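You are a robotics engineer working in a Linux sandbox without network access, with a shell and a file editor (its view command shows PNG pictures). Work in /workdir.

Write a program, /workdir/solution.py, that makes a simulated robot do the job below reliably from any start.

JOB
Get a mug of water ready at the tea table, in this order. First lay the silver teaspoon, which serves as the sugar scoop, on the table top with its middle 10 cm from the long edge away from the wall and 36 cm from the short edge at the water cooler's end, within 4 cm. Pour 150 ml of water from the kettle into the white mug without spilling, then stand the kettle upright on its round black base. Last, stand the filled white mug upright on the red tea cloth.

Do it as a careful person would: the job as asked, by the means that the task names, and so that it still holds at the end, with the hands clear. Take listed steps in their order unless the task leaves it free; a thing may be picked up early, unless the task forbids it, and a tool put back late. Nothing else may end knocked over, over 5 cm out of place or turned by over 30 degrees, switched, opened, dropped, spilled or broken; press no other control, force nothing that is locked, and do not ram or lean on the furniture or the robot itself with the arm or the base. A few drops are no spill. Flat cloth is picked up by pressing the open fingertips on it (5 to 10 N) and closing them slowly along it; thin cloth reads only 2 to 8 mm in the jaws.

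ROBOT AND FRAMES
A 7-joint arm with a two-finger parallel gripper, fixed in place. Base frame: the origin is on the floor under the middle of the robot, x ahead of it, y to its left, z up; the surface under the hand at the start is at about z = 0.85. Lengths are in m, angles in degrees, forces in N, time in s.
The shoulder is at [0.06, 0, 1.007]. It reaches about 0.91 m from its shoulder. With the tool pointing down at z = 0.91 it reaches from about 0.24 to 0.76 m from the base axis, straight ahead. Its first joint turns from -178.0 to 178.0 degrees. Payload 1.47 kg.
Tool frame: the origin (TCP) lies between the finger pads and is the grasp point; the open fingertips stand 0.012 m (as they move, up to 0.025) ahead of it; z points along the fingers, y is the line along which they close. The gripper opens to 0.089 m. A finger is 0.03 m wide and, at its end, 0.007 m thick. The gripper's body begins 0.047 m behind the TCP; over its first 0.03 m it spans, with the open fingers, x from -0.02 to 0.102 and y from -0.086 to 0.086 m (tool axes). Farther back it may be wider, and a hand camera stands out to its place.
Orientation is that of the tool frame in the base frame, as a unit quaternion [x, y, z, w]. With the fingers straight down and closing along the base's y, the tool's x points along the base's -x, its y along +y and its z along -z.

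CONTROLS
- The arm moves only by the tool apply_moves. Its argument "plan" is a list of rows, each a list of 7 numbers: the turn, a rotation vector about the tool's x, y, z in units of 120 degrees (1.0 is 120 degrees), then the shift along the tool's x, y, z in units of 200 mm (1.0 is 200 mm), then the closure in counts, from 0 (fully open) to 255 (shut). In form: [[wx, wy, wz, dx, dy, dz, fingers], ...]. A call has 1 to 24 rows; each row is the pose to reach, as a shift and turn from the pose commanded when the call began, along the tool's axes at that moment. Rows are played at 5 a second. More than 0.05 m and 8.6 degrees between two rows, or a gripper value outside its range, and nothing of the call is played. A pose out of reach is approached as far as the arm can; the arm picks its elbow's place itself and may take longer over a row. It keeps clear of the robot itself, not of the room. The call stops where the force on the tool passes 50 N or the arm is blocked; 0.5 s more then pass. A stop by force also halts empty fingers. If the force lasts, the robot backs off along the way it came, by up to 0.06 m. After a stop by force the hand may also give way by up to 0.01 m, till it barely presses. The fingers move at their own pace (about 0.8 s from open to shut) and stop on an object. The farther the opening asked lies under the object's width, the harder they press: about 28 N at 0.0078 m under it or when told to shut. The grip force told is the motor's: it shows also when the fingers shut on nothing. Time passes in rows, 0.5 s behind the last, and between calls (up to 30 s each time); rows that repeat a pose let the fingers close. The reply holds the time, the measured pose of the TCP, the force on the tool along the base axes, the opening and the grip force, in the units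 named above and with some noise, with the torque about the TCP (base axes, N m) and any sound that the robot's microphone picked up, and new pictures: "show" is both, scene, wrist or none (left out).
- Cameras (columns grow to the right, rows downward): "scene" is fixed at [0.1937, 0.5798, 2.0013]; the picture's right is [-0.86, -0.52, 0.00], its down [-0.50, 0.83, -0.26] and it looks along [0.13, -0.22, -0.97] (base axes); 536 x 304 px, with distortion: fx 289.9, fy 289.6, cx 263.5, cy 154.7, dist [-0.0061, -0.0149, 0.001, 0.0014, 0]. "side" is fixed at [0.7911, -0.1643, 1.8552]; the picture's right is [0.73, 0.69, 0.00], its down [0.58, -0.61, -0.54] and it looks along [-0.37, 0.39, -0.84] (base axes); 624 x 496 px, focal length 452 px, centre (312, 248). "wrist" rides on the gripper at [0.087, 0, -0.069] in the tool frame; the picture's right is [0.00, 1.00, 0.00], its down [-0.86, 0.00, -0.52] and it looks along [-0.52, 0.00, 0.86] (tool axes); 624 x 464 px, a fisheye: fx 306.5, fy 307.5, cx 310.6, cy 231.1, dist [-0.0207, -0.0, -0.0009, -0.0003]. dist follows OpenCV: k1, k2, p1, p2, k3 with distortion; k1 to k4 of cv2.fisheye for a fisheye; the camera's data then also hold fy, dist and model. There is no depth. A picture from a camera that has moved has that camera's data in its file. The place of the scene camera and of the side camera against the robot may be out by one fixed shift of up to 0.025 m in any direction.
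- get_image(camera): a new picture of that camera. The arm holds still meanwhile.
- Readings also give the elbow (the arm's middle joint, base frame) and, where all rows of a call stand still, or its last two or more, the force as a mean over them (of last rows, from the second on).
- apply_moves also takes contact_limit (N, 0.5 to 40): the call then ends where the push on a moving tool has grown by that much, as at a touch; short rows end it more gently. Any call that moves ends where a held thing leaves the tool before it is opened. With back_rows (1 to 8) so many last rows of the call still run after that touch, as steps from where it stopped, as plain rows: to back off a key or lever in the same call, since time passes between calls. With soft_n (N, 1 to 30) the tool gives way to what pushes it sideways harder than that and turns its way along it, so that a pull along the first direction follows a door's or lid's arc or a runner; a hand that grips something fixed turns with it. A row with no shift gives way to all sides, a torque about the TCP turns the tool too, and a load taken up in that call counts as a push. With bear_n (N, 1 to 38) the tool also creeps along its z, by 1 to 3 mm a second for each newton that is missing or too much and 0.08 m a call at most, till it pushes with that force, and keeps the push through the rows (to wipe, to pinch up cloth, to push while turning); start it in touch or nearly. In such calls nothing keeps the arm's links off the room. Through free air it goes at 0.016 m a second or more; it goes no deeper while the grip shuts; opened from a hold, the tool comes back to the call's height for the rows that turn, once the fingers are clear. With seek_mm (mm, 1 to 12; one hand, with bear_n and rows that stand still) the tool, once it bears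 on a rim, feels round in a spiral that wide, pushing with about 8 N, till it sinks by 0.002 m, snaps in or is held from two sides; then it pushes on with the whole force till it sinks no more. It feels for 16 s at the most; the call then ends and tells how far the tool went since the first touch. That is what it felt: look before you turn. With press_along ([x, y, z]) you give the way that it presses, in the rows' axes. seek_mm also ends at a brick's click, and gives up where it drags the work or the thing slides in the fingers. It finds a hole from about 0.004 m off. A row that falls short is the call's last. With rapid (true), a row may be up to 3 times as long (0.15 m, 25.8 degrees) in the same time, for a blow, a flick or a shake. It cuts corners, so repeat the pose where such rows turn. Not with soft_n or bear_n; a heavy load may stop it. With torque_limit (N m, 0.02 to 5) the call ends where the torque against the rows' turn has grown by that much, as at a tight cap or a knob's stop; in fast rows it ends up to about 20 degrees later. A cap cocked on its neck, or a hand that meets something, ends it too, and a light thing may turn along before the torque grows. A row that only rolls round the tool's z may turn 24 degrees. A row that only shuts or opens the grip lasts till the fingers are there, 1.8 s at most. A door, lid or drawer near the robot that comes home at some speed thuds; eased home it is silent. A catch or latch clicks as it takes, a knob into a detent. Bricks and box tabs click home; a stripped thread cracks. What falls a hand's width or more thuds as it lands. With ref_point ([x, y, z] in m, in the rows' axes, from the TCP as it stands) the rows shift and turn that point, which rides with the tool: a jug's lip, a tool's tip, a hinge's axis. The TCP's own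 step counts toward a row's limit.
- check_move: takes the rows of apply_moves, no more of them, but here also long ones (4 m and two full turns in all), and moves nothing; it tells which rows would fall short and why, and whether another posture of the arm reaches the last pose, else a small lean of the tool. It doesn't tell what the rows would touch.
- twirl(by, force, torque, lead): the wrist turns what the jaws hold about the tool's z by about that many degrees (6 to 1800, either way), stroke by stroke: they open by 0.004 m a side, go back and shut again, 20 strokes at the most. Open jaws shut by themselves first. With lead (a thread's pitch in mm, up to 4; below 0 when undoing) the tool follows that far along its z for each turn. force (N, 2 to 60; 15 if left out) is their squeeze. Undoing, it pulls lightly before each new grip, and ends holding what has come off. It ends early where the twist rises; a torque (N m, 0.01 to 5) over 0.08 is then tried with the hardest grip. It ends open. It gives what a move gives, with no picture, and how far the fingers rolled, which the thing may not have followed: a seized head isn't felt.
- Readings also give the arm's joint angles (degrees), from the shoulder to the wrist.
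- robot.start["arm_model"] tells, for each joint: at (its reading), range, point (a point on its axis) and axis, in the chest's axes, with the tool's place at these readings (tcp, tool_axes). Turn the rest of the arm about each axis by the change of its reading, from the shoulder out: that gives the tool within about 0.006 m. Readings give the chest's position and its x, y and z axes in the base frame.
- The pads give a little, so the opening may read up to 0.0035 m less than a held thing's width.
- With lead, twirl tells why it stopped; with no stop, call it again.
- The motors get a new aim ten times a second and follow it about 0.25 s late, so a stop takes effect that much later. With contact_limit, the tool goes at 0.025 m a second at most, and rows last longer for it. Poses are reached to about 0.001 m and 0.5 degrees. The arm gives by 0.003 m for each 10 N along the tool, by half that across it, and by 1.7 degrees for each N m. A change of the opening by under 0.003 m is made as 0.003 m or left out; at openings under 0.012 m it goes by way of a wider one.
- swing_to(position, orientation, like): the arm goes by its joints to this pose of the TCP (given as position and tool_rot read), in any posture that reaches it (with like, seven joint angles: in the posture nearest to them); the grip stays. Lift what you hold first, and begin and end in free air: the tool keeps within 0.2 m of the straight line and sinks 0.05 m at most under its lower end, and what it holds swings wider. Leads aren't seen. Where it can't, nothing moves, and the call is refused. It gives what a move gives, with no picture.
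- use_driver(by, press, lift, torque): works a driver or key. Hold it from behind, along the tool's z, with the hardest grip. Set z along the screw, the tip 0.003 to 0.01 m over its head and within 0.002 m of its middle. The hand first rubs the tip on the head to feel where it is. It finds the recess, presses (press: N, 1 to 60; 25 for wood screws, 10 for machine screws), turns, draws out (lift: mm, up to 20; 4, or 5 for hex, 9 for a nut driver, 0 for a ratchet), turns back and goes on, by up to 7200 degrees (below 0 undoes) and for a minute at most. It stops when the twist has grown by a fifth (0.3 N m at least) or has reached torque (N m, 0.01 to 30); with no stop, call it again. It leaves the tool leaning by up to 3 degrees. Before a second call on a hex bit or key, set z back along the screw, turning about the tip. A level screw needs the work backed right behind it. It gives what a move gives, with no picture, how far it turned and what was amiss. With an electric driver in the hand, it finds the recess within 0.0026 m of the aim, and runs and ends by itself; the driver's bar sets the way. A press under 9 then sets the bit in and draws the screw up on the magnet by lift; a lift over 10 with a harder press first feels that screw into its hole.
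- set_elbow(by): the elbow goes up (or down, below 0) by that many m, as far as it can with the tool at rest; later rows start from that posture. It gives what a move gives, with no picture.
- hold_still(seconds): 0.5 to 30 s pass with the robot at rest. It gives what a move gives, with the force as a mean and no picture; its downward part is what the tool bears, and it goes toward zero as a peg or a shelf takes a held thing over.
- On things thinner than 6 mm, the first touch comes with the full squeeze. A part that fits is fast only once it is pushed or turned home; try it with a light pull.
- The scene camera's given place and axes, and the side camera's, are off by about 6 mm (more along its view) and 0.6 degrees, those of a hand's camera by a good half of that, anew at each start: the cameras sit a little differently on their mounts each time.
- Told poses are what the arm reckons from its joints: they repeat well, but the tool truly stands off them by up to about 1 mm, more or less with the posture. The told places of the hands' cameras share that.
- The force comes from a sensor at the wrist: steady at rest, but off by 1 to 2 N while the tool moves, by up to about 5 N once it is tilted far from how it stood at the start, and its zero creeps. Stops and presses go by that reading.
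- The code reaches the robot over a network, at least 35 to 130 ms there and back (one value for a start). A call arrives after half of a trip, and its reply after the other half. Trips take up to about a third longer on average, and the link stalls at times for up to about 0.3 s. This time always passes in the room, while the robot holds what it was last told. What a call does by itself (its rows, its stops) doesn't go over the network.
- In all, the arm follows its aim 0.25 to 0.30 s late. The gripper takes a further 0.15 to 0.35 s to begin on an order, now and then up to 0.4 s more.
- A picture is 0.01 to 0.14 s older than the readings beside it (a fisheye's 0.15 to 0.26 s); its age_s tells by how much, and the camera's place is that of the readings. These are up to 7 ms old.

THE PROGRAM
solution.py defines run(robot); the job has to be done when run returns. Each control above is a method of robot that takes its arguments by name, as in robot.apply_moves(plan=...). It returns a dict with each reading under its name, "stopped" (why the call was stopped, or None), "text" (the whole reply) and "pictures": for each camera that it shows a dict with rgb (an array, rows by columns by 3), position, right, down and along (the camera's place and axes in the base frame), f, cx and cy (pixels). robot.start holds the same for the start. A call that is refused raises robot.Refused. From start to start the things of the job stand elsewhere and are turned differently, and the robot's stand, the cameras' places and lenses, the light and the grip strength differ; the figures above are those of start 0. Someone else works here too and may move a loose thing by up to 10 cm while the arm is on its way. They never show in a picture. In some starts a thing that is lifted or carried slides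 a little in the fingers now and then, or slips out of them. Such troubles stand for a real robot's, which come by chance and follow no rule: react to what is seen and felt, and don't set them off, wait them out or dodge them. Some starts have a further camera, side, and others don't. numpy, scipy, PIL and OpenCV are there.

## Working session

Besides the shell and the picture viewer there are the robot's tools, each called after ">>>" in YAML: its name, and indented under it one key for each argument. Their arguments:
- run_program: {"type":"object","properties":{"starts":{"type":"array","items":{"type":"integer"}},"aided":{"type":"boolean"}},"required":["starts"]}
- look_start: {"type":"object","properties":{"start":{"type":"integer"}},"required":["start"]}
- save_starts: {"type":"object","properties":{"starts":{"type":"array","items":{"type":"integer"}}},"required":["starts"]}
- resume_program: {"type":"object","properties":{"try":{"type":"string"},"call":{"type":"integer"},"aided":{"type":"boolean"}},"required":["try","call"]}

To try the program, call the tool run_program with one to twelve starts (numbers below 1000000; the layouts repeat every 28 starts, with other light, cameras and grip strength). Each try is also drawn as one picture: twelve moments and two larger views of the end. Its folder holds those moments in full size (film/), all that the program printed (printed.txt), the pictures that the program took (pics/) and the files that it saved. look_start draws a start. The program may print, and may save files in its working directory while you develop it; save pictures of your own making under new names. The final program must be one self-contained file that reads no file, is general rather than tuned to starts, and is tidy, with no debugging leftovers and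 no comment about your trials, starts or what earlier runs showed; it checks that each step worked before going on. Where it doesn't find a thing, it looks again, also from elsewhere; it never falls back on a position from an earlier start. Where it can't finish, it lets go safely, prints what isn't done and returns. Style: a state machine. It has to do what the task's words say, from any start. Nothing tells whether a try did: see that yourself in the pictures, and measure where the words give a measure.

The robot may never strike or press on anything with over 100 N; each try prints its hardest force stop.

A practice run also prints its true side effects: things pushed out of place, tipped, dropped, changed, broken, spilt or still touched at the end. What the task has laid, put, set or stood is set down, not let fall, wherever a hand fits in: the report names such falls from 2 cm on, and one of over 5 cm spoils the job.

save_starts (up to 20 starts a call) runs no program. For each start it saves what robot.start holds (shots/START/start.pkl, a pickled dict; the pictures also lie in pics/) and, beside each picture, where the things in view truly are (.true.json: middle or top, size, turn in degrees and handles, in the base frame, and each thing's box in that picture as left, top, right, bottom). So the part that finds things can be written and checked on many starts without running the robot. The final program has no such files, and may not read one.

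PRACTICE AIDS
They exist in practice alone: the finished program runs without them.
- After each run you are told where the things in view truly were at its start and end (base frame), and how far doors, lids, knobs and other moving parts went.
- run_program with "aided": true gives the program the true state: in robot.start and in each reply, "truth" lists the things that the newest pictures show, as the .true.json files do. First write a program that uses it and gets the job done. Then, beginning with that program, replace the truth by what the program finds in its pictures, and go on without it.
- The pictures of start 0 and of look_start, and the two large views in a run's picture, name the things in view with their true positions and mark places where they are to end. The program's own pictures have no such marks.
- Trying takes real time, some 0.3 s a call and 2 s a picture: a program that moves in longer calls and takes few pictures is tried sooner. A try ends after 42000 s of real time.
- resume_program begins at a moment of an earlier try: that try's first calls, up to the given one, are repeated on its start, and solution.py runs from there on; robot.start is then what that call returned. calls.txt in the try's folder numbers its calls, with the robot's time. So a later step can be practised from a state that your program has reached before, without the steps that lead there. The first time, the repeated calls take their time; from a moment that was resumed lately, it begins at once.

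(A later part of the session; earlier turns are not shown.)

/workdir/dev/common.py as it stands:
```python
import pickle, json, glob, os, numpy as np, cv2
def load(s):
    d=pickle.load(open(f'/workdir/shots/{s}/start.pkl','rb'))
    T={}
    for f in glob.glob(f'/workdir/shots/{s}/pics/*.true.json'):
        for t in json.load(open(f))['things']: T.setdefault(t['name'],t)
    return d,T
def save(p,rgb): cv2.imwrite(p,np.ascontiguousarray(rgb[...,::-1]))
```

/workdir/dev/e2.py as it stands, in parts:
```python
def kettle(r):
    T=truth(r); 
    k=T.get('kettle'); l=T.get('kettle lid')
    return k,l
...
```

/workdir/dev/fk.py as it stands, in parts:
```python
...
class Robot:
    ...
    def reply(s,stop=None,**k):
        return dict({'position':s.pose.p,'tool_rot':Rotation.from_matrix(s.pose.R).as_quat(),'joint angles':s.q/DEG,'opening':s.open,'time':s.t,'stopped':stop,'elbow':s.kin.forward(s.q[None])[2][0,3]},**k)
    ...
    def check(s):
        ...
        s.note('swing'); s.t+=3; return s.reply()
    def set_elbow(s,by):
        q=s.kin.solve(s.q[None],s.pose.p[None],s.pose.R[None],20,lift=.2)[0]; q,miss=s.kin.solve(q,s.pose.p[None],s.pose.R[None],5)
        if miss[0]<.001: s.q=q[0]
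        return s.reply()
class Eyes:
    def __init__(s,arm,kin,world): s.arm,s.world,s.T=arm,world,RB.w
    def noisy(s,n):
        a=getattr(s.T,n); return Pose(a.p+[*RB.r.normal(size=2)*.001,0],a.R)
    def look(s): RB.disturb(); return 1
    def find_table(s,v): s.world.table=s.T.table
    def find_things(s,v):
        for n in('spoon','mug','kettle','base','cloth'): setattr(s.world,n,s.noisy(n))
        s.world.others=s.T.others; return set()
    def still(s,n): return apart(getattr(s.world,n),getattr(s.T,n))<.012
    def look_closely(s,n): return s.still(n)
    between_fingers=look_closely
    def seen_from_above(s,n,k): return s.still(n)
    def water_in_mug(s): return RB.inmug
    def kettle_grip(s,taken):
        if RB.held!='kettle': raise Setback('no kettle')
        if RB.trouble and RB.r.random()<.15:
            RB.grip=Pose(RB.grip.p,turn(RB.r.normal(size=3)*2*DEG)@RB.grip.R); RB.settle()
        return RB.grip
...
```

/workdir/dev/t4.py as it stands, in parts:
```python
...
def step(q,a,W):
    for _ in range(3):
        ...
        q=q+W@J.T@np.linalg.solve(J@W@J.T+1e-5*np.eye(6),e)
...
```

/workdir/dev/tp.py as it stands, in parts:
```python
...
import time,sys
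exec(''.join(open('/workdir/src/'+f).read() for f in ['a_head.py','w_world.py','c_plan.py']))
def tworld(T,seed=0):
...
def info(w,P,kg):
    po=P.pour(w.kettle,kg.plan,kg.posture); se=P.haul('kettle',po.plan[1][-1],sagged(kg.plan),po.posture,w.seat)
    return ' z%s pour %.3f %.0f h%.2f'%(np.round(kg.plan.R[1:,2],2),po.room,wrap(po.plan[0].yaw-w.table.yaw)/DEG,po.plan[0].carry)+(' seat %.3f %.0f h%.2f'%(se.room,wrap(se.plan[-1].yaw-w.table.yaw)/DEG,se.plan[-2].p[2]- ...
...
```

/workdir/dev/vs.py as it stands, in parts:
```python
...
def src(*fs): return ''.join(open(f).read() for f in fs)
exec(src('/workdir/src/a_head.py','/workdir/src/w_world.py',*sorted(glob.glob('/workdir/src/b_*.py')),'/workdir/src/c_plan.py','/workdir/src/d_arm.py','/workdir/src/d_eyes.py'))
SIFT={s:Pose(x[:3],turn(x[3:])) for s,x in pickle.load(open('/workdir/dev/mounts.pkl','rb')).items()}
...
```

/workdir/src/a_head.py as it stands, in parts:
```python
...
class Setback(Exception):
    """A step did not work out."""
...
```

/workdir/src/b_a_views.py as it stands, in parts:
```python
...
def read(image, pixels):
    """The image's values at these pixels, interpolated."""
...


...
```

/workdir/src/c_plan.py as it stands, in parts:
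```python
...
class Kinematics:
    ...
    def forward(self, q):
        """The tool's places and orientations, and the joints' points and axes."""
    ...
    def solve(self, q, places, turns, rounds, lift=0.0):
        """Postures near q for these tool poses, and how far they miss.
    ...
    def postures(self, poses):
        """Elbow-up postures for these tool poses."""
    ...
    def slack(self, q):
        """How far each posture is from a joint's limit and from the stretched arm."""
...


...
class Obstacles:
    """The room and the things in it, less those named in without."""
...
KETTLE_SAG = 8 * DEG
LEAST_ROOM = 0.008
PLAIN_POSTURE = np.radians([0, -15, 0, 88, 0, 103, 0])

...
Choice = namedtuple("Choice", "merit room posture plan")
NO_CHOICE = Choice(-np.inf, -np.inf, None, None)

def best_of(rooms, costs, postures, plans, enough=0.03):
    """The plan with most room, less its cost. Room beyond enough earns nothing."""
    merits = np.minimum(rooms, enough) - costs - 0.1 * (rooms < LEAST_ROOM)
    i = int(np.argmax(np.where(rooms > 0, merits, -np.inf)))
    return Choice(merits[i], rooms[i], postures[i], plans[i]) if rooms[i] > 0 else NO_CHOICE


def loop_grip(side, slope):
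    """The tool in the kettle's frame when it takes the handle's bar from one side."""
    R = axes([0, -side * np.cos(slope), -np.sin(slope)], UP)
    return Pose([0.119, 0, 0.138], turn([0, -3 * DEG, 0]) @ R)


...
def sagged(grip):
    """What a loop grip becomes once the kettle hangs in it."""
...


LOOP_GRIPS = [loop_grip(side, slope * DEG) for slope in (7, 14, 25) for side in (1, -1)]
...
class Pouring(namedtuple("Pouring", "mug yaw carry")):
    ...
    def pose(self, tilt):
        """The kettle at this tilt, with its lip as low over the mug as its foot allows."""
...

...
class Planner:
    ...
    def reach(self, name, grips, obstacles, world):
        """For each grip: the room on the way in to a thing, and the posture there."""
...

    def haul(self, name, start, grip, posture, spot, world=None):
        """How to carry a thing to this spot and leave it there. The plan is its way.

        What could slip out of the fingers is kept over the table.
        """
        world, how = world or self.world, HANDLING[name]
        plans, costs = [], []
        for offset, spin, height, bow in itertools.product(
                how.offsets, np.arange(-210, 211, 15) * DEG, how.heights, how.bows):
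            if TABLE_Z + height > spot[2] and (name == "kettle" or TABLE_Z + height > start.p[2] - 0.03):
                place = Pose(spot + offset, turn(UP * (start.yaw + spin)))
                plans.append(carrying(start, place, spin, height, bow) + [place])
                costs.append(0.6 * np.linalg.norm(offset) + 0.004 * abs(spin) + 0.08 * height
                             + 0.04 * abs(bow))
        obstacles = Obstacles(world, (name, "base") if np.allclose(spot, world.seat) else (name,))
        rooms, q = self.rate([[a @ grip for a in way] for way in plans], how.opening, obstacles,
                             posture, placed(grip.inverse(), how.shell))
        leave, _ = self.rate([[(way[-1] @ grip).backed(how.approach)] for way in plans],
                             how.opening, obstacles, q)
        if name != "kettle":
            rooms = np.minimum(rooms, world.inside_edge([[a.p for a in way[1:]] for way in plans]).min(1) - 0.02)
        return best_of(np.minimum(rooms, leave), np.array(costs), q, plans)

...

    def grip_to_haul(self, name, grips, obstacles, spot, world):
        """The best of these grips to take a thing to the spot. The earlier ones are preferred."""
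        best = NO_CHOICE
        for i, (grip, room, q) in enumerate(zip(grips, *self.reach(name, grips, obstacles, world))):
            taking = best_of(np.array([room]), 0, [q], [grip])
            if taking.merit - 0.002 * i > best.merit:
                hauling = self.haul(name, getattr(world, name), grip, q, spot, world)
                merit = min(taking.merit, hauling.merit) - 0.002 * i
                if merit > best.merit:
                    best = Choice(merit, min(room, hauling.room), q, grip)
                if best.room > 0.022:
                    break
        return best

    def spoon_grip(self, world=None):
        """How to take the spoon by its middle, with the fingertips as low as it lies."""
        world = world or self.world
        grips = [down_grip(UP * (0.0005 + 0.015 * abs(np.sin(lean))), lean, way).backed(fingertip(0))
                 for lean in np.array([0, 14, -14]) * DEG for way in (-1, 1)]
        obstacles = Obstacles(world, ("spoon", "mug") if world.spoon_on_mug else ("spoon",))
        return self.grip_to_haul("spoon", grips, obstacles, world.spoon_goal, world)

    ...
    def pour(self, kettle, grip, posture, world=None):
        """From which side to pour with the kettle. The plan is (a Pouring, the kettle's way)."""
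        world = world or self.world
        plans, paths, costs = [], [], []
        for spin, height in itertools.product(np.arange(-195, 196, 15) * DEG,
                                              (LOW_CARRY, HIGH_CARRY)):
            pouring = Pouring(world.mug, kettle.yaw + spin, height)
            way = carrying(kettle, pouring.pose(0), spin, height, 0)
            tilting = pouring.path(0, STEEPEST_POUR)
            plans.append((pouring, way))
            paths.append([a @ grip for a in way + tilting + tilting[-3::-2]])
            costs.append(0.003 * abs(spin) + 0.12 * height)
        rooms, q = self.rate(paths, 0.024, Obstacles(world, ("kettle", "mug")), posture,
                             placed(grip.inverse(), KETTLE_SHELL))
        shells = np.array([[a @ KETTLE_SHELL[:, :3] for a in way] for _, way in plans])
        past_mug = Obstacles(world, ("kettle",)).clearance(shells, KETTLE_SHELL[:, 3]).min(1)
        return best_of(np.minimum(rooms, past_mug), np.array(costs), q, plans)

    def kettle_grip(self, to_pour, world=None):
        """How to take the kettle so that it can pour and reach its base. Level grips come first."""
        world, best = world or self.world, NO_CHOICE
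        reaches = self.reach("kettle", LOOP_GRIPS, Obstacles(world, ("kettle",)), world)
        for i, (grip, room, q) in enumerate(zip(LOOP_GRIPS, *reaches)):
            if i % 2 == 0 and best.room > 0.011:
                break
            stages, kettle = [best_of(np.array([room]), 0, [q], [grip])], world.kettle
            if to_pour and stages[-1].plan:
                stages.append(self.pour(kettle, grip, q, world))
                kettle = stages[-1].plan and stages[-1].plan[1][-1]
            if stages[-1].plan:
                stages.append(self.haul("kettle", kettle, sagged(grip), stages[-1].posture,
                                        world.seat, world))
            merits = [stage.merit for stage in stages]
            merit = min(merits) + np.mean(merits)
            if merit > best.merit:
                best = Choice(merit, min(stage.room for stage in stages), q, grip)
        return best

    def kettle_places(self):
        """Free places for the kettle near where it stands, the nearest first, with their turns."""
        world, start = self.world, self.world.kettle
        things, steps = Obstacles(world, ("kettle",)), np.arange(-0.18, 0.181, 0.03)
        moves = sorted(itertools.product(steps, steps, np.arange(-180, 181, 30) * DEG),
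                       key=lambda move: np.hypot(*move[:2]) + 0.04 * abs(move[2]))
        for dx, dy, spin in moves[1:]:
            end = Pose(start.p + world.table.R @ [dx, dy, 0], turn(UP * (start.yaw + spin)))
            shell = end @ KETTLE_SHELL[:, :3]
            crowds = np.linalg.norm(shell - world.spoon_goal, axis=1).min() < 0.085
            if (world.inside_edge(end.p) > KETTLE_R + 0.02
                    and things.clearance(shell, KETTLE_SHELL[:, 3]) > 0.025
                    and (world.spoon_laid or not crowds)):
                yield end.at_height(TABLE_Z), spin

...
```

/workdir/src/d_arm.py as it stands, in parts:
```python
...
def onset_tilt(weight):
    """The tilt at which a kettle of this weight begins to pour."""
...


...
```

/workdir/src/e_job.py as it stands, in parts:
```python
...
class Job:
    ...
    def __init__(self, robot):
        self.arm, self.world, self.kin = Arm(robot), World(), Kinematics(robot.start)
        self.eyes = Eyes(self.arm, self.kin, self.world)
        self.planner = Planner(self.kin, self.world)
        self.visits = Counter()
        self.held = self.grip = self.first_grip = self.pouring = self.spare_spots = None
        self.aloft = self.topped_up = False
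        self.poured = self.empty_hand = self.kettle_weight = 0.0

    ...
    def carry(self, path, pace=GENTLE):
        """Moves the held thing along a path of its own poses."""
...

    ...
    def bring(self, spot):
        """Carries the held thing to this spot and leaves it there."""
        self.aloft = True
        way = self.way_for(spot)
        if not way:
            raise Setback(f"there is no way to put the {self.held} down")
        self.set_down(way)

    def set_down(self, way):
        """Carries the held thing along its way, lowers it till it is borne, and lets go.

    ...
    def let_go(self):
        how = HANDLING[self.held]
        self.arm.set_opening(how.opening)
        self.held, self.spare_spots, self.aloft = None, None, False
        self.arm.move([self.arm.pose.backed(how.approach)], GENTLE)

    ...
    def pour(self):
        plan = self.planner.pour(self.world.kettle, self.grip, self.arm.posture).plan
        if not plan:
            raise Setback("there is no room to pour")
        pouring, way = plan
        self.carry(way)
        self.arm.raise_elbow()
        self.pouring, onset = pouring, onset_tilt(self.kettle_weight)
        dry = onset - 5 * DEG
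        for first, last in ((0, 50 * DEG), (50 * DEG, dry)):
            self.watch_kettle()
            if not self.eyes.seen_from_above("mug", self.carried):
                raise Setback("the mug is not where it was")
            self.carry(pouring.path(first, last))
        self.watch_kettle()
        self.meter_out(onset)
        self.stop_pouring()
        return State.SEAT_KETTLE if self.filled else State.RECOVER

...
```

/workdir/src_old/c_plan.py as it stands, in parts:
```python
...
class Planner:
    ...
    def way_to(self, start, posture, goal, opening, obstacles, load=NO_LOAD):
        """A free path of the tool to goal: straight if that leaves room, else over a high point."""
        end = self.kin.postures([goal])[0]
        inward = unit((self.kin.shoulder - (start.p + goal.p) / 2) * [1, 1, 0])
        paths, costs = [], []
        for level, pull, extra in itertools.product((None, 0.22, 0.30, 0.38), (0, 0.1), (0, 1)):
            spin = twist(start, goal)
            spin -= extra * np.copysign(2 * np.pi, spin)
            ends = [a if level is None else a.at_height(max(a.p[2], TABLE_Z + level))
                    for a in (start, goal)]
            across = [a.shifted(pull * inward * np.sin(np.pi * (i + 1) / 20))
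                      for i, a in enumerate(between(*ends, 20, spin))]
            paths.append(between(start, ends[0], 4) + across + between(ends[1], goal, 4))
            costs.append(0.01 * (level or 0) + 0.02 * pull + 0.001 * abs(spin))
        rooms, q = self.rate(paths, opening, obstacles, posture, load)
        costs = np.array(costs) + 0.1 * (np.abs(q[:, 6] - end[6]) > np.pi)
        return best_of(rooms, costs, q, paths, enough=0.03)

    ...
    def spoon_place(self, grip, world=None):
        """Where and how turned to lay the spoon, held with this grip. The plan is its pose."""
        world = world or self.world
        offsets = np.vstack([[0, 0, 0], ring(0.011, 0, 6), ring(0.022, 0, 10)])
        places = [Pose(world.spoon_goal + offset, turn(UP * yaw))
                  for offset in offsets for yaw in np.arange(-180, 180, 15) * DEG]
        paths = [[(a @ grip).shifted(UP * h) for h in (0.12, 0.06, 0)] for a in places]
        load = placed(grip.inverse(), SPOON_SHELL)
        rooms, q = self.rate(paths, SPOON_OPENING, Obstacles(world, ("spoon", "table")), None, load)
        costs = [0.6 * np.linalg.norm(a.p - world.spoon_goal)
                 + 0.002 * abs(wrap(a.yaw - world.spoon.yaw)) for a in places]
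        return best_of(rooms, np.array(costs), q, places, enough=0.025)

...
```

```bash
cd /workdir && python3 - <<'E'
p='src/c_plan.py'; s=open(p).read()
old=s[s.index('def best_of('):s.index('def loop_grip')]
new='''def merits(rooms, costs):
    """A plan's merit is its room less its cost. Ample room earns no more, and tight room is fined."""
    return np.where(rooms > 0, np.minimum(rooms, AMPLE_ROOM) - costs - 0.1 * (rooms < LEAST_ROOM), -np.inf)


def best_of(rooms, costs, postures, plans):
    scores = merits(rooms, costs)
    i = int(np.argmax(scores))
    return Choice(scores[i], rooms[i], postures[i], plans[i]) if rooms[i] > 0 else NO_CHOICE


def best_with_sequel(rooms, costs, postures, plans, sequel):
    """The best plan, counting in the choice that sequel(plan, posture) finds for the next step."""
    scores, best = merits(rooms, costs), NO_CHOICE
    for i in np.argsort(-scores)[:8]:
        if 2 * scores[i] <= best.merit or best.room > 0.022:
            break
        after = sequel(plans[i], postures[i])
        merit = min(scores[i], after.merit) + (scores[i] + after.merit) / 2
        if merit > best.merit:
            best = Choice(merit, min(rooms[i], after.room), postures[i], plans[i])
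    return best


'''
print(old)
E
```

```text
def best_of(rooms, costs, postures, plans, enough=0.03):
    """The plan with most room, less its cost. Room beyond enough earns nothing."""
    merits = np.minimum(rooms, enough) - costs - 0.1 * (rooms < LEAST_ROOM)
    i = int(np.argmax(np.where(rooms > 0, merits, -np.inf)))
    return Choice(merits[i], rooms[i], postures[i], plans[i]) if rooms[i] > 0 else NO_CHOICE
```

```bash
cd /workdir && cp -r src /tmp/src_before && python3 - <<'E'
p='src/c_plan.py'; s=open(p).read()
old=s[s.index('def best_of('):s.index('def loop_grip')]
new='''def best_of(rooms, costs, postures, plans, sequel=None):
    """The plan with most room, less its cost. Ample room earns no more, and tight room is fined.

    sequel(plan, posture) gives the choice for the step after. The worse of the two steps counts.
    """
    merits = np.minimum(rooms, AMPLE_ROOM) - costs - 0.1 * (rooms < LEAST_ROOM)
    best = NO_CHOICE
    for i in [i for i in np.argsort(-merits, kind="stable") if rooms[i] > 0][:6]:
        if merits[i] < best.merit + 0.003:
            break
        choice = Choice(merits[i], rooms[i], postures[i], plans[i])
        after = sequel(plans[i], postures[i]) if sequel else choice
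        if min(choice.merit, after.merit) > best.merit:
            best = choice._replace(merit=min(choice.merit, after.merit), room=min(choice.room, after.room))
    return best


'''
s=s.replace(old,new)
s=s.replace("LEAST_ROOM = 0.008\n","LEAST_ROOM, AMPLE_ROOM = 0.008, 0.03\n")
old=s[s.index('    def grip_to_haul('):s.index('    def spoon_grip(')]
new='''    def grip_to_haul(self, name, grips, obstacles, spot, world):
        """The best of these grips to take a thing to the spot. The earlier ones are preferred."""
        rooms, q = self.reach(name, grips, obstacles, world)
        return best_of(rooms, 0.003 * np.arange(len(grips)), q, grips, lambda grip, posture: self.haul(
            name, getattr(world, name), grip, posture, spot, world))

'''
s=s.replace(old,new)
s=s.replace('''        """From which side to pour with the kettle. The plan is (a Pouring, the kettle's way)."""''','''        """From which side to pour, and still reach the base. The plan is (a Pouring, the way there)."""''')
s=s.replace('''        return best_of(np.minimum(rooms, past_mug), np.array(costs), q, plans)
''','''        return best_of(np.minimum(rooms, past_mug), np.array(costs), q, plans, lambda plan, end: self.haul(
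            "kettle", plan[1][-1], grip, end, world.seat, world))
''')
old=s[s.index('    def kettle_grip(self, to_pour'):s.index('    def kettle_places(')]
new='''    def kettle_grip(self, to_pour, world=None):
        """How to take the kettle so that it can pour and reach its base. Level grips come first."""
        world, best = world or self.world, NO_CHOICE

        def sequel(grip, posture):
            if to_pour:
                return self.pour(world.kettle, sagged(grip), posture, world)
            return self.haul("kettle", world.kettle, sagged(grip), posture, world.seat, world)

        for grips in zip(LOOP_GRIPS[::2], LOOP_GRIPS[1::2]):
            rooms, q = self.reach("kettle", grips, Obstacles(world, ("kettle",)), world)
            best = max(best, best_of(rooms, 0, q, grips, sequel), key=lambda choice: choice.merit)
            if best.room > 0.011:
                break
        return best

'''
s=s.replace(old,new)
open(p,'w').write(s)
E
cd dev; export OMP_NUM_THREADS=1 OPENBLAS_NUM_THREADS=1; sed -i 's/po=P.pour(w.kettle,kg.plan,kg.posture)/po=P.pour(w.kettle,sagged(kg.plan),kg.posture)/' tp.py; sed 's#/workdir/src/#/tmp/src_before/#; s/sagged(kg.plan),kg.posture/kg.plan,kg.posture/' tp.py > tp_old.py; (python3 tp.py > /tmp/a.txt 2>&1 & python3 tp_old.py > /tmp/b.txt 2>&1; wait); paste -d'\n' /tmp/b.txt /tmp/a.txt
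```

```text
0 sp 0.024 [-1. -0.] off 0 spin 0 | ke 0.017 z[-0.99 -0.12] pour 0.024 -90 h0.13 seat 0.017 -75 h0.13 | mug 0.036 180 q7 -14 5s
0 sp 0.024 [-1. -0.] off 0 spin 0 | ke 0.017 z[-0.99 -0.12] pour 0.017 -90 h0.13 seat 0.017 -75 h0.13 | mug 0.036 180 q7 -14 5s
1 sp 0.024 [-1. -0.] off 0 spin -30 | ke 0.024 z[-0.99 -0.12] pour 0.028 -105 h0.13 seat 0.024 -90 h0.13 | mug 0.029 180 q7 -24 4s
1 sp 0.024 [-1.  -0.2] off 0 spin 0 | ke 0.028 z[-0.99 -0.12] pour 0.028 -120 h0.13 seat 0.028 -75 h0.13 | mug 0.029 180 q7 -24 3s
2 sp 0.014 [-1.  -0.2] off 11 spin -45 | ke 0.020 z[-0.91 -0.42] pour 0.020 165 h0.06 seat 0.029 -165 h0.06 | mug 0.033 180 q7 -25 8s
2 sp 0.014 [-1.  -0.2] off 11 spin -45 | ke 0.021 z[ 0.97 -0.24] pour 0.021 0 h0.13 seat 0.022 45 h0.13 | mug 0.033 180 q7 -25 7s
3 sp 0.023 [-1. -0.] off 0 spin 0 | ke 0.030 z[-0.99 -0.12] pour 0.031 -105 h0.13 seat 0.030 -75 h0.13 | mug 0.027 180 q7 -13 5s
3 sp 0.024 [-1.  -0.2] off 0 spin 0 | ke 0.030 z[-0.99 -0.12] pour 0.030 -105 h0.13 seat 0.030 -75 h0.13 | mug 0.027 180 q7 -13 3s
4 sp 0.024 [-1. -0.] off 0 spin -30 | ke 0.027 z[-0.99 -0.12] pour 0.027 -105 h0.13 seat 0.027 -75 h0.13 | mug 0.036 180 q7 -19 6s
4 sp 0.024 [-1.  -0.2] off 0 spin 0 | ke 0.027 z[-0.99 -0.12] pour 0.027 -105 h0.13 seat 0.027 -75 h0.13 | mug 0.036 180 q7 -19 3s
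5 sp 0.024 [-1. -0.] off 0 spin -30 | ke 0.025 z[-0.99 -0.12] pour 0.025 -105 h0.13 seat 0.027 -90 h0.13 | mug 0.036 180 q7 -19 5s
5 sp 0.024 [-1.  -0.2] off 0 spin 0 | ke 0.025 z[-0.99 -0.12] pour 0.025 -105 h0.13 seat 0.027 -90 h0.13 | mug 0.036 180 q7 -19 4s
6 sp 0.024 [-1. -0.] off 0 spin -15 | ke 0.027 z[-0.99 -0.12] pour 0.033 -105 h0.13 seat 0.027 -90 h0.13 | mug 0.027 180 q7 -15 3s
6 sp 0.024 [-1.  -0.2] off 0 spin -15 | ke 0.027 z[-0.99 -0.12] pour 0.027 -105 h0.13 seat 0.027 -90 h0.13 | mug 0.027 180 q7 -15 4s
7 sp 0.024 [-1. -0.] off 0 spin -15 | ke 0.027 z[-0.99 -0.12] pour 0.031 -105 h0.13 seat 0.027 -75 h0.13 | mug 0.016 -0 q7 161 6s
7 sp 0.023 [-1.  -0.2] off 0 spin 0 | ke 0.027 z[-0.99 -0.12] pour 0.027 -105 h0.13 seat 0.027 -75 h0.13 | mug 0.017 -160 q7 -39 5s
8 sp 0.013 [-1.  -0.2] off 0 spin -45 | ke 0.020 z[-0.97 -0.24] pour 0.020 165 h0.13 seat 0.020 -150 h0.06 | mug 0.034 180 q7 -24 8s
8 sp 0.013 [-1.  -0.2] off 0 spin -45 | ke 0.022 z[-0.91 -0.42] pour 0.022 165 h0.06 seat 0.025 -150 h0.06 | mug 0.034 180 q7 -24 8s
9 sp 0.015 [-1.  -0.2] off 11 spin -45 | ke 0.015 z[-0.99 -0.12] pour 0.019 -90 h0.13 seat 0.015 -90 h0.13 | mug 0.036 180 q7 -22 6s
9 sp 0.015 [-1.  -0.2] off 11 spin -45 | ke 0.014 z[ 0.99 -0.12] pour 0.014 -135 h0.06 seat 0.014 -75 h0.06 | mug 0.036 180 q7 -22 6s
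10 sp 0.024 [-1. -0.] off 0 spin -15 | ke 0.018 z[-0.99 -0.12] pour 0.026 -90 h0.13 seat 0.018 -120 h0.13 | mug 0.039 180 q7 -11 3s
10 sp 0.024 [-1. -0.] off 0 spin -15 | ke 0.018 z[-0.99 -0.12] pour 0.018 -90 h0.13 seat 0.018 -120 h0.13 | mug 0.039 180 q7 -11 4s
11 sp 0.024 [-1. -0.] off 0 spin -15 | ke 0.022 z[-0.99 -0.12] pour 0.026 -90 h0.13 seat 0.022 -90 h0.13 | mug 0.039 180 q7 -10 4s
11 sp 0.024 [-1. -0.] off 0 spin -15 | ke 0.022 z[-0.99 -0.12] pour 0.022 -90 h0.13 seat 0.022 -90 h0.13 | mug 0.039 180 q7 -10 4s
12 sp 0.024 [-1. -0.] off 0 spin -15 | ke 0.008 z[-0.97 -0.24] pour 0.028 -105 h0.13 seat 0.008 -105 h0.06 | mug 0.036 180 q7 -16 5s
12 sp 0.024 [-1. -0.] off 0 spin -15 | ke 0.013 z[-0.91 -0.42] pour 0.013 -180 h0.13 seat 0.013 -120 h0.06 | mug 0.036 180 q7 -16 8s
13 sp 0.024 [-1. -0.] off 0 spin 0 SHIFT 0.019 [0. 0. 0.] 60 loop False 3s | ke 0.019 z[ 0.91 -0.42] pour 0.019 -15 h0.13 seat 0.030 -15 h0.13 | mug 0.035 180 q7 -16 6s
13 sp 0.024 [-1. -0.] off 0 spin 0 SHIFT 0.019 [0. 0. 0.] 60 loop False 4s | ke 0.020 z[ 0.91 -0.42] pour 0.020 -15 h0.13 seat 0.030 -15 h0.13 | mug 0.035 180 q7 -16 7s
14 sp 0.024 [-1. -0.] off 0 spin 0 | ke 0.021 z[-0.99 -0.12] pour 0.025 -90 h0.13 seat 0.021 -75 h0.13 | mug 0.036 180 q7 -13 3s
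14 sp 0.024 [-1. -0.] off 0 spin 0 | ke 0.021 z[-0.99 -0.12] pour 0.021 -90 h0.13 seat 0.021 -75 h0.13 | mug 0.036 180 q7 -13 4s
15 sp 0.018 [-1.  -0.2] off 22 spin 0 | ke 0.017 z[ 0.97 -0.24] pour 0.017 -34 h0.13 seat 0.021 56 h0.13 | mug 0.039 180 q7 -5 6s
15 sp 0.018 [-1.  -0.2] off 22 spin 0 | ke 0.012 z[ 0.99 -0.12] pour 0.012 -34 h0.13 seat 0.021 71 h0.13 | mug 0.039 180 q7 -5 5s
16 sp 0.024 [-1. -0.] off 0 spin 0 | ke 0.017 z[ 0.99 -0.12] pour 0.024 3 h0.13 seat 0.023 33 h0.13 | mug 0.016 -0 q7 162 6s
16 sp 0.024 [-1. -0.] off 0 spin 0 | ke 0.017 z[ 0.99 -0.12] pour 0.024 3 h0.13 seat 0.024 33 h0.13 | mug 0.017 20 q7 142 5s
17 sp 0.024 [-1. -0.] off 0 spin -15 | ke 0.025 z[-0.99 -0.12] pour 0.029 -105 h0.13 seat 0.025 -60 h0.13 | mug 0.029 180 q7 -21 3s
17 sp 0.024 [-1. -0.] off 0 spin -15 | ke 0.025 z[-0.99 -0.12] pour 0.025 -105 h0.13 seat 0.025 -60 h0.13 | mug 0.029 180 q7 -21 4s
18 sp 0.015 [-1.  -0.2] off 11 spin -45 | ke 0.021 z[-0.91 -0.42] pour 0.021 165 h0.06 seat 0.024 -75 h0.06 | mug 0.033 180 q7 -25 8s
18 sp 0.015 [-1.  -0.2] off 11 spin -45 | ke 0.021 z[ 0.97 -0.24] pour 0.021 0 h0.13 seat 0.021 30 h0.13 | mug 0.033 180 q7 -25 6s
19 sp 0.024 [-1. -0.] off 0 spin 0 | ke 0.021 z[-0.99 -0.12] pour 0.025 -90 h0.13 seat 0.021 -75 h0.13 | mug 0.036 180 q7 -12 3s
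19 sp 0.024 [-1. -0.] off 0 spin 0 | ke 0.021 z[-0.99 -0.12] pour 0.021 -90 h0.13 seat 0.021 -75 h0.13 | mug 0.036 180 q7 -12 4s
20 sp 0.017 [-1.  -0.2] off 11 spin -45 | ke 0.021 z[-0.99 -0.12] pour 0.025 -105 h0.13 seat 0.021 -90 h0.13 | mug 0.030 180 q7 -28 6s
20 sp 0.017 [-1.  -0.2] off 11 spin -45 | ke 0.015 z[ 0.99 -0.12] pour 0.016 -135 h0.06 seat 0.016 -75 h0.06 | mug 0.030 180 q7 -28 5s
21 sp 0.023 [-1. -0.] off 0 spin -15 | ke 0.027 z[-0.99 -0.12] pour 0.030 -105 h0.13 seat 0.027 -90 h0.13 | mug 0.017 -0 q7 159 6s
21 sp 0.023 [-1. -0.] off 0 spin -15 | ke 0.026 z[-0.99 -0.12] pour 0.026 -105 h0.13 seat 0.026 -90 h0.13 | mug 0.017 -160 q7 -41 4s
22 sp 0.024 [-1. -0.] off 0 spin -30 | ke 0.023 z[-0.99 -0.12] pour 0.023 -90 h0.13 seat 0.023 -90 h0.13 | mug 0.027 180 q7 -17 3s
22 sp 0.024 [-1.  -0.2] off 0 spin 0 | ke 0.023 z[-0.99 -0.12] pour 0.023 -105 h0.13 seat 0.028 -90 h0.13 | mug 0.027 180 q7 -17 3s
23 sp 0.024 [-1. -0.] off 0 spin 0 | ke 0.021 z[-0.99 -0.12] pour 0.025 -90 h0.13 seat 0.021 -75 h0.13 | mug 0.036 180 q7 -12 4s
23 sp 0.024 [-1. -0.] off 0 spin 0 | ke 0.021 z[-0.99 -0.12] pour 0.021 -90 h0.13 seat 0.021 -75 h0.13 | mug 0.036 180 q7 -12 4s
24 sp 0.024 [-1. -0.] off 0 spin -30 | ke 0.027 z[-0.99 -0.12] pour 0.031 -105 h0.13 seat 0.027 -75 h0.13 | mug 0.036 180 q7 -19 4s
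24 sp 0.024 [-1.  -0.2] off 0 spin -15 | ke 0.027 z[-0.99 -0.12] pour 0.027 -105 h0.13 seat 0.027 -75 h0.13 | mug 0.036 180 q7 -19 4s
25 sp 0.014 [-1.  -0.2] off 0 spin -45 | ke 0.022 z[-0.99 -0.12] pour 0.026 -105 h0.13 seat 0.022 -90 h0.13 | mug 0.030 180 q7 -27 7s
25 sp 0.014 [-1.  -0.2] off 0 spin -45 | ke 0.014 z[ 0.99 -0.12] pour 0.016 -135 h0.06 seat 0.016 -60 h0.06 | mug 0.030 180 q7 -27 6s
26 SHIFT 0.012 [-0.    0.12  0.  ] -39 loop True 4s sp 0.024 [-1. -0.] off 0 spin -45 | ke 0.012 z[ 0.99 -0.12] pour 0.016 -129 h0.06 seat 0.012 -54 h0.06 | mug 0.039 180 q7 -6 7s
26 SHIFT 0.012 [-0.    0.12  0.  ] -39 loop True 5s sp 0.024 [-1. -0.] off 0 spin -45 | ke 0.016 z[ 0.99 -0.12] pour 0.016 -24 h0.13 seat 0.016 -24 h0.13 | mug 0.039 180 q7 -6 9s
27 sp 0.024 [-1. -0.] off 0 spin 0 | ke 0.014 z[-0.99 -0.12] pour 0.025 -90 h0.13 seat 0.014 -75 h0.13 | mug 0.039 180 q7 -7 3s
27 sp 0.024 [-1.  -0.2] off 0 spin 0 | ke 0.014 z[-0.99 -0.12] pour 0.014 -90 h0.13 seat 0.014 -75 h0.13 | mug 0.039 180 q7 -7 4s
```

```bash
cd /workdir && python3 - <<'E'
p='src/c_plan.py'; s=open(p).read()
old=s[s.index('def best_of('):s.index('def loop_grip')]
new='''def best_of(rooms, costs, postures, plans, sequel=None):
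    """The plan with most room, less its cost. Ample room earns no more, and tight room is fined.

    sequel(plan, posture) gives the choice for the step after. The worse of the two steps counts.
    """
    costs = np.broadcast_to(costs, len(plans))
    merits = np.minimum(rooms, AMPLE_ROOM) - 0.1 * (rooms < LEAST_ROOM) - costs
    best = NO_CHOICE
    for i in [i for i in np.argsort(-merits, kind="stable") if rooms[i] > 0][:6]:
        merit, room = merits[i], rooms[i]
        if sequel and merit > best.merit:
            after = sequel(plans[i], postures[i])
            merit, room = min(merit, after.merit - costs[i]), min(room, after.room)
        if merit > best.merit:
            best = Choice(merit, room, postures[i], plans[i])
    return best


'''
s=s.replace(old,new)
s=s.replace("costs.append(0.003 * abs(spin) + 0.12 * height)","costs.append(0.003 * abs(spin) + 0.05 * height)")
s=s.replace("+ 0.004 * abs(spin) + 0.08 * height","+ 0.004 * abs(spin) + 0.05 * height")
s=s.replace("0.003 * np.arange(len(grips))","0.002 * np.arange(len(grips))")
s=s.replace("best_of(rooms, np.array(costs)","best_of(rooms, costs").replace("np.array(costs), q","costs, q")
open(p,'w').write(s)
E
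cd dev; export OMP_NUM_THREADS=1 OPENBLAS_NUM_THREADS=1; (python3 tp.py $(seq 0 13) > /tmp/a.txt 2>&1 & python3 tp.py $(seq 14 27) > /tmp/c.txt 2>&1; wait); cat /tmp/a.txt /tmp/c.txt; grep -n "costs" ../src/c_plan.py
```

```text
0 sp 0.024 [-1. -0.] off 0 spin 0 | ke 0.017 z[-0.99 -0.12] pour 0.017 -90 h0.13 seat 0.017 -75 h0.13 | mug 0.036 180 q7 -14 6s
1 sp 0.024 [-1. -0.] off 0 spin -30 | ke 0.028 z[-0.99 -0.12] pour 0.028 -120 h0.13 seat 0.028 -75 h0.13 | mug 0.029 180 q7 -24 7s
2 sp 0.014 [-1.  -0.2] off 11 spin -45 | ke 0.021 z[ 0.97 -0.24] pour 0.021 0 h0.13 seat 0.022 45 h0.13 | mug 0.033 180 q7 -25 12s
3 sp 0.023 [-1. -0.] off 0 spin 0 | ke 0.030 z[-0.99 -0.12] pour 0.030 -105 h0.13 seat 0.030 -75 h0.13 | mug 0.027 180 q7 -13 6s
4 sp 0.024 [-1. -0.] off 0 spin -30 | ke 0.027 z[-0.99 -0.12] pour 0.027 -105 h0.13 seat 0.027 -75 h0.13 | mug 0.036 180 q7 -19 9s
5 sp 0.024 [-1. -0.] off 0 spin -30 | ke 0.025 z[-0.99 -0.12] pour 0.025 -105 h0.13 seat 0.027 -90 h0.13 | mug 0.036 180 q7 -19 6s
6 sp 0.024 [-1. -0.] off 0 spin -15 | ke 0.027 z[-0.99 -0.12] pour 0.027 -105 h0.13 seat 0.027 -90 h0.13 | mug 0.027 180 q7 -15 6s
7 sp 0.024 [-1. -0.] off 0 spin -15 | ke 0.027 z[-0.99 -0.12] pour 0.027 -105 h0.13 seat 0.027 -75 h0.13 | mug 0.016 -0 q7 161 13s
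8 sp 0.013 [-1.  -0.2] off 0 spin -45 | ke 0.013 z[ 0.99 -0.12] pour 0.013 -15 h0.13 seat 0.017 -15 h0.13 | mug 0.034 180 q7 -24 13s
9 sp 0.015 [-1.  -0.2] off 11 spin -45 | ke 0.015 z[-0.99 -0.12] pour 0.015 -90 h0.13 seat 0.015 -90 h0.13 | mug 0.036 180 q7 -22 13s
10 sp 0.024 [-1. -0.] off 0 spin -15 | ke 0.018 z[-0.99 -0.12] pour 0.018 -90 h0.13 seat 0.018 -120 h0.13 | mug 0.039 180 q7 -11 8s
11 sp 0.024 [-1. -0.] off 0 spin -15 | ke 0.022 z[-0.99 -0.12] pour 0.022 -90 h0.13 seat 0.022 -90 h0.13 | mug 0.039 180 q7 -10 6s
12 sp 0.024 [-1. -0.] off 0 spin -15 | ke 0.014 z[-0.99 -0.12] pour 0.014 -165 h0.13 seat 0.014 -135 h0.06 | mug 0.036 180 q7 -16 11s
13 sp 0.024 [-1. -0.] off 0 spin 0 SHIFT 0.019 [0. 0. 0.] 60 loop False 6s | ke 0.020 z[ 0.91 -0.42] pour 0.020 -15 h0.13 seat 0.030 -15 h0.13 | mug 0.035 180 q7 -16 11s
14 sp 0.024 [-1. -0.] off 0 spin 0 | ke 0.021 z[-0.99 -0.12] pour 0.021 -90 h0.13 seat 0.021 -75 h0.13 | mug 0.036 180 q7 -13 6s
15 sp 0.018 [-1.  -0.2] off 22 spin 0 | ke 0.012 z[ 0.99 -0.12] pour 0.012 -34 h0.13 seat 0.021 71 h0.13 | mug 0.039 180 q7 -5 7s
16 sp 0.024 [-1. -0.] off 0 spin 0 | ke 0.017 z[ 0.99 -0.12] pour 0.024 3 h0.13 seat 0.024 33 h0.13 | mug 0.017 180 q7 -18 13s
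17 sp 0.024 [-1. -0.] off 0 spin -15 | ke 0.025 z[-0.99 -0.12] pour 0.025 -105 h0.13 seat 0.025 -60 h0.13 | mug 0.029 180 q7 -21 6s
18 sp 0.015 [-1.  -0.2] off 11 spin -45 | ke 0.017 z[ 0.99 -0.12] pour 0.017 -15 h0.13 seat 0.019 -15 h0.13 | mug 0.033 180 q7 -25 10s
19 sp 0.024 [-1. -0.] off 0 spin 0 | ke 0.021 z[-0.99 -0.12] pour 0.021 -90 h0.13 seat 0.021 -75 h0.13 | mug 0.036 180 q7 -12 9s
20 sp 0.017 [-1.  -0.2] off 11 spin -45 | ke 0.021 z[-0.99 -0.12] pour 0.021 -105 h0.13 seat 0.021 -90 h0.13 | mug 0.030 180 q7 -28 14s
21 sp 0.023 [-1. -0.] off 0 spin -15 | ke 0.026 z[-0.99 -0.12] pour 0.026 -105 h0.13 seat 0.026 -90 h0.13 | mug 0.017 -0 q7 159 10s
22 sp 0.024 [-1. -0.] off 0 spin -30 | ke 0.023 z[-0.99 -0.12] pour 0.023 -105 h0.13 seat 0.028 -90 h0.13 | mug 0.027 180 q7 -17 5s
23 sp 0.024 [-1. -0.] off 0 spin 0 | ke 0.021 z[-0.99 -0.12] pour 0.021 -90 h0.13 seat 0.021 -75 h0.13 | mug 0.036 180 q7 -12 5s
24 sp 0.024 [-1. -0.] off 0 spin -30 | ke 0.027 z[-0.99 -0.12] pour 0.027 -105 h0.13 seat 0.027 -75 h0.13 | mug 0.036 180 q7 -19 7s
25 sp 0.014 [-1.  -0.2] off 0 spin -45 | ke 0.022 z[-0.99 -0.12] pour 0.022 -105 h0.13 seat 0.022 -90 h0.13 | mug 0.030 180 q7 -27 15s
26 SHIFT 0.012 [-0.    0.12  0.  ] -39 loop True 9s sp 0.024 [-1. -0.] off 0 spin -45 | ke 0.016 z[ 0.99 -0.12] pour 0.016 -24 h0.13 seat 0.016 -24 h0.13 | mug 0.039 180 q7 -6 19s
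27 sp 0.024 [-1. -0.] off 0 spin 0 | ke 0.016 z[-0.99 -0.12] pour 0.016 -75 h0.13 seat 0.016 -75 h0.13 | mug 0.039 180 q7 -7 8s
189:def best_of(rooms, costs, postures, plans, sequel=None):
194:    costs = np.broadcast_to(costs, len(plans))
195:    merits = np.minimum(rooms, AMPLE_ROOM) - 0.1 * (rooms < LEAST_ROOM) - costs
201:            merit, room = min(merit, after.merit - costs[i]), min(room, after.room)
295:        paths, costs = [], []
303:            costs.append(0.01 * level + 0.02 * pull + 0.001 * abs(spin))
306:        return best_of(rooms, costs + 0.1 * twisted, q, paths)
316:        paths, costs, obstacles = [], [], Obstacles(self.world)
323:            costs.append(0.005 * (part + abs(spin)))
327:        return best_of(np.minimum(rooms, swings - 0.02), costs - 0.1 * np.minimum(swings, 0.1), q,
332:        poses, costs, ahead = [], [], heading(azimuth)
338:            costs.append(0.004 * (i + j))
340:        return best_of(rooms - 0.02, costs, q, poses).plan
354:        plans, costs = [], []
360:                costs.append(0.6 * np.linalg.norm(offset) + 0.004 * abs(spin) + 0.05 * height
369:        return best_of(np.minimum(rooms, leave), costs, q, plans)
401:        plans, paths, costs = [], [], []
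409:            costs.append(0.003 * abs(spin) + 0.05 * height)
414:        return best_of(np.minimum(rooms, past_mug), costs, q, plans, lambda plan, end: self.haul(
```

```bash
cd /workdir && python3 - <<'E'
p='src/e_job.py'; s=open(p).read()
s=s.replace('''        if not way:
            self.spare_spots = None
            raise Setback(f"there is no spot for the {self.held}")
''','''        if not way:
            way_back, self.way_back, self.spare_spots = self.way_back, None, None
            if way_back:
                self.carry(way_back)
            raise Setback(f"there is no spot for the {self.held}")
''')
s=s.replace('''        self.held = self.grip = self.first_grip = self.pouring = self.spare_spots = None
''','''        self.held = self.grip = self.first_grip = None
        self.pouring = self.way_back = self.spare_spots = None
''')
s=s.replace('''        self.held, self.spare_spots, self.aloft = None, None, False
''','''        self.held, self.way_back, self.spare_spots, self.aloft = None, None, None, False
''')
s=s.replace('''        self.pouring, onset = pouring, onset_tilt(self.kettle_weight)
''','''        self.pouring, self.way_back = pouring, way[::-1]
        onset = onset_tilt(self.kettle_weight)
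''')
open(p,'w').write(s)
p='dev/fk.py'; s=open(p).read()
old=s[s.index('    def set_elbow'):s.index('class Eyes')]
new='''    def set_elbow(s,by):
        h=lambda q:s.kin.forward(q[None])[2][0,3,2]
        for _ in range(40):
            p,R,pts,d=s.kin.forward(s.q[None]); Jm=np.concatenate([np.cross(d,p[:,None]-pts),d],2)[0].T; nul=np.linalg.svd(Jm)[2][-1]
            c=[s.kin.solve((s.q+k*.06*nul)[None],s.pose.p[None],s.pose.R[None],3) for k in(1,-1)]; c=[q[0] for q,m in c if m[0]<.001 and s.kin.slack(q)[0]>.05]
            if not c or max(map(h,c))<h(s.q)+.0005: break
            s.q=max(c,key=h); s.check()
        return s.reply()
'''
s=s.replace(old,new); open(p,'w').write(s)
E
cd dev; export OMP_NUM_THREADS=1 OPENBLAS_NUM_THREADS=1; (for k in 4 5 6; do timeout 190 python3 fk.py 1 $k 2 8 18 12 15 26 13; done > /tmp/a.txt 2>&1 & for k in 7 8 9; do timeout 190 python3 fk.py 1 $k 2 8 18 12 15 26 13; done > /tmp/b.txt 2>&1; wait); cat /tmp/a.txt /tmp/b.txt | sed "s/'swing',\? \?//" | cut -c1-400
```

```text
2 402 ok  156ml least 10 survey n 88 t 169 cpu 25  ['moved mug in survey'] 
8 408 ok  159ml least 9 pour n 87 t 176 cpu 21  [] 
18 418 ok  157ml least 10 survey n 95 t 180 cpu 26  ['moved mug in take_spoon', ] {'TAKE_SPOON: the spoon is not where it was': 1}
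12 412 ok  171ml least -1 take_spoon n 99 t 184 cpu 20  ['moved mug in take_spoon', ] {'TAKE_SPOON: the fingers did not get round the spoon': 1}
15 415 FAIL 173ml least 16 pour n 106 t 199 cpu 16  ['moved spoon in pour'] 
26 426 ok  149ml least 24 lay_spoon n 131 t 251 cpu 33 room ['moved spoon in pour'] 
13 413 ok  162ml least 10 survey n 137 t 278 cpu 23 room ['moved mug in take_kettle'] {'POUR: the mug is not where it was': 1}
2 502 ok  153ml least 2 take_kettle n 91 t 180 cpu 21  ['moved mug in seat_kettle'] 
8 508 ok  159ml least 10 survey n 114 t 227 cpu 23  ['moved mug in survey'] {'POUR: there is no room to pour': 1}
18 518 ok  152ml least 10 survey n 110 t 212 cpu 19  ['spoon slipped', 'moved base in pour'] {'LAY_SPOON: the spoon has left the fingers': 1, 'SEAT_KETTLE: the base is not where it was': 1}
12 512 ok  153ml least 15 seat_kettle n 85 t 164 cpu 14  ['spoon slipped', 'moved mug in seat_kettle'] {'LAY_SPOON: the spoon has left the fingers': 1}
15 515 ok  143ml least 18 lay_spoon n 82 t 160 cpu 11   
26 526 ok  144ml least 20 seat_kettle n 110 t 213 cpu 30 room ['moved base in lay_spoon'] 
13 513 ok  162ml least 9 make_room n 122 t 234 cpu 18 room ['moved spoon in take_kettle'] 
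2 602 ok  142ml least -21 seat_kettle n 121 t 251 cpu 20  ['spoon slipped', 'moved base in seat_kettle'] {'LAY_SPOON: the spoon has left the fingers': 1, 'SEAT_KETTLE: nothing bears the kettle': 1}
8 608 ok  150ml least 10 survey n 90 t 172 cpu 21  [] 
18 618 ok  146ml least 10 survey n 88 t 167 cpu 19  [] 
12 612 ok  159ml least 15 seat_kettle n 86 t 162 cpu 11  [] 
15 615 ok  153ml least 11 pour n 85 t 165 cpu 10  ['moved mug in seat_kettle'] 
26 626 ok  156ml least -3 make_room n 138 t 266 cpu 27 room ['spoon slipped', 'moved base in pour'] {'LAY_SPOON: the spoon has left the fingers': 1, 'SEAT_KETTLE: the base is not where it was': 1}
13 613 ok  155ml least 9 make_room n 124 t 248 cpu 16 room ['moved mug in survey'] 
2 702 ok  158ml least 9 take_kettle n 105 t 209 cpu 27  ['moved spoon in pour'] 
8 708 ok  158ml least 10 survey n 90 t 172 cpu 22  [] 
18 718 ok  154ml least 10 survey n 91 t 174 cpu 18  ['moved spoon in pour'] 
12 712 ok  146ml least 14 seat_kettle n 85 t 159 cpu 18  ['moved mug in survey'] 
2 802 ok  160ml least 10 survey n 119 t 241 cpu 25  ['moved mug in pour'] {'POUR: the mug is not where it was': 1}
8 808 ok  153ml least 0 take_kettle n 111 t 216 cpu 17  ['spoon slipped', 'moved base in take_kettle'] {'LAY_SPOON: the spoon has left the fingers': 1, 'SEAT_KETTLE: the base is not where it was': 1}
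18 818 ok  148ml least 10 survey n 105 t 200 cpu 22  ['moved spoon in take_kettle'] 
12 812 ok  144ml least 11 pour n 86 t 164 cpu 14  [] 
15 815 ok  147ml least 10 take_spoon n 126 t 241 cpu 25  ['moved spoon in pour'] {'POUR: there is no room to pour': 1}
26 826 ok  161ml least -14 take_kettle n 113 t 217 cpu 26 room ['moved mug in survey'] 
13 813 ok  143ml least 9 make_room n 100 t 196 cpu 24 room ['moved base in lay_spoon', ] 
2 902 ok  146ml least 6 pour n 102 t 200 cpu 27  ['spoon slipped', 'moved spoon in take_mug'] {'LAY_SPOON: the spoon has left the fingers': 1}
8 908 ok  159ml least 10 survey n 106 t 211 cpu 16  ['spoon slipped', 'moved spoon in pour'] {'LAY_SPOON: the spoon has left the fingers': 1}
18 918 ok  150ml least 10 survey n 87 t 173 cpu 18  [] 
12 912 ok  157ml least 13 seat_kettle n 91 t 170 cpu 14  [] 
15 915 ok  170ml least 13 pour n 84 t 164 cpu 10  ['moved mug in seat_kettle'] 
26 926 FAIL 175ml least -26 make_room n 143 t 250 cpu 39 room ['spoon slipped', 'moved spoon in pour'] {'LAY_SPOON: the spoon has left the fingers': 1, 'MAKE_ROOM: there is no room to work': 4, 'Not done: the teaspoon is not laid at its place.': 1, 'Not done: the kettle is not on its base.': 1, 'Not done: the mug is not on the tea cloth.': 1}
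13 913 ok  148ml least 10 survey n 115 t 225 cpu 13 room ['spoon slipped', 'moved spoon in set_mug'] {'LAY_SPOON: the spoon has left the fingers': 1}
```

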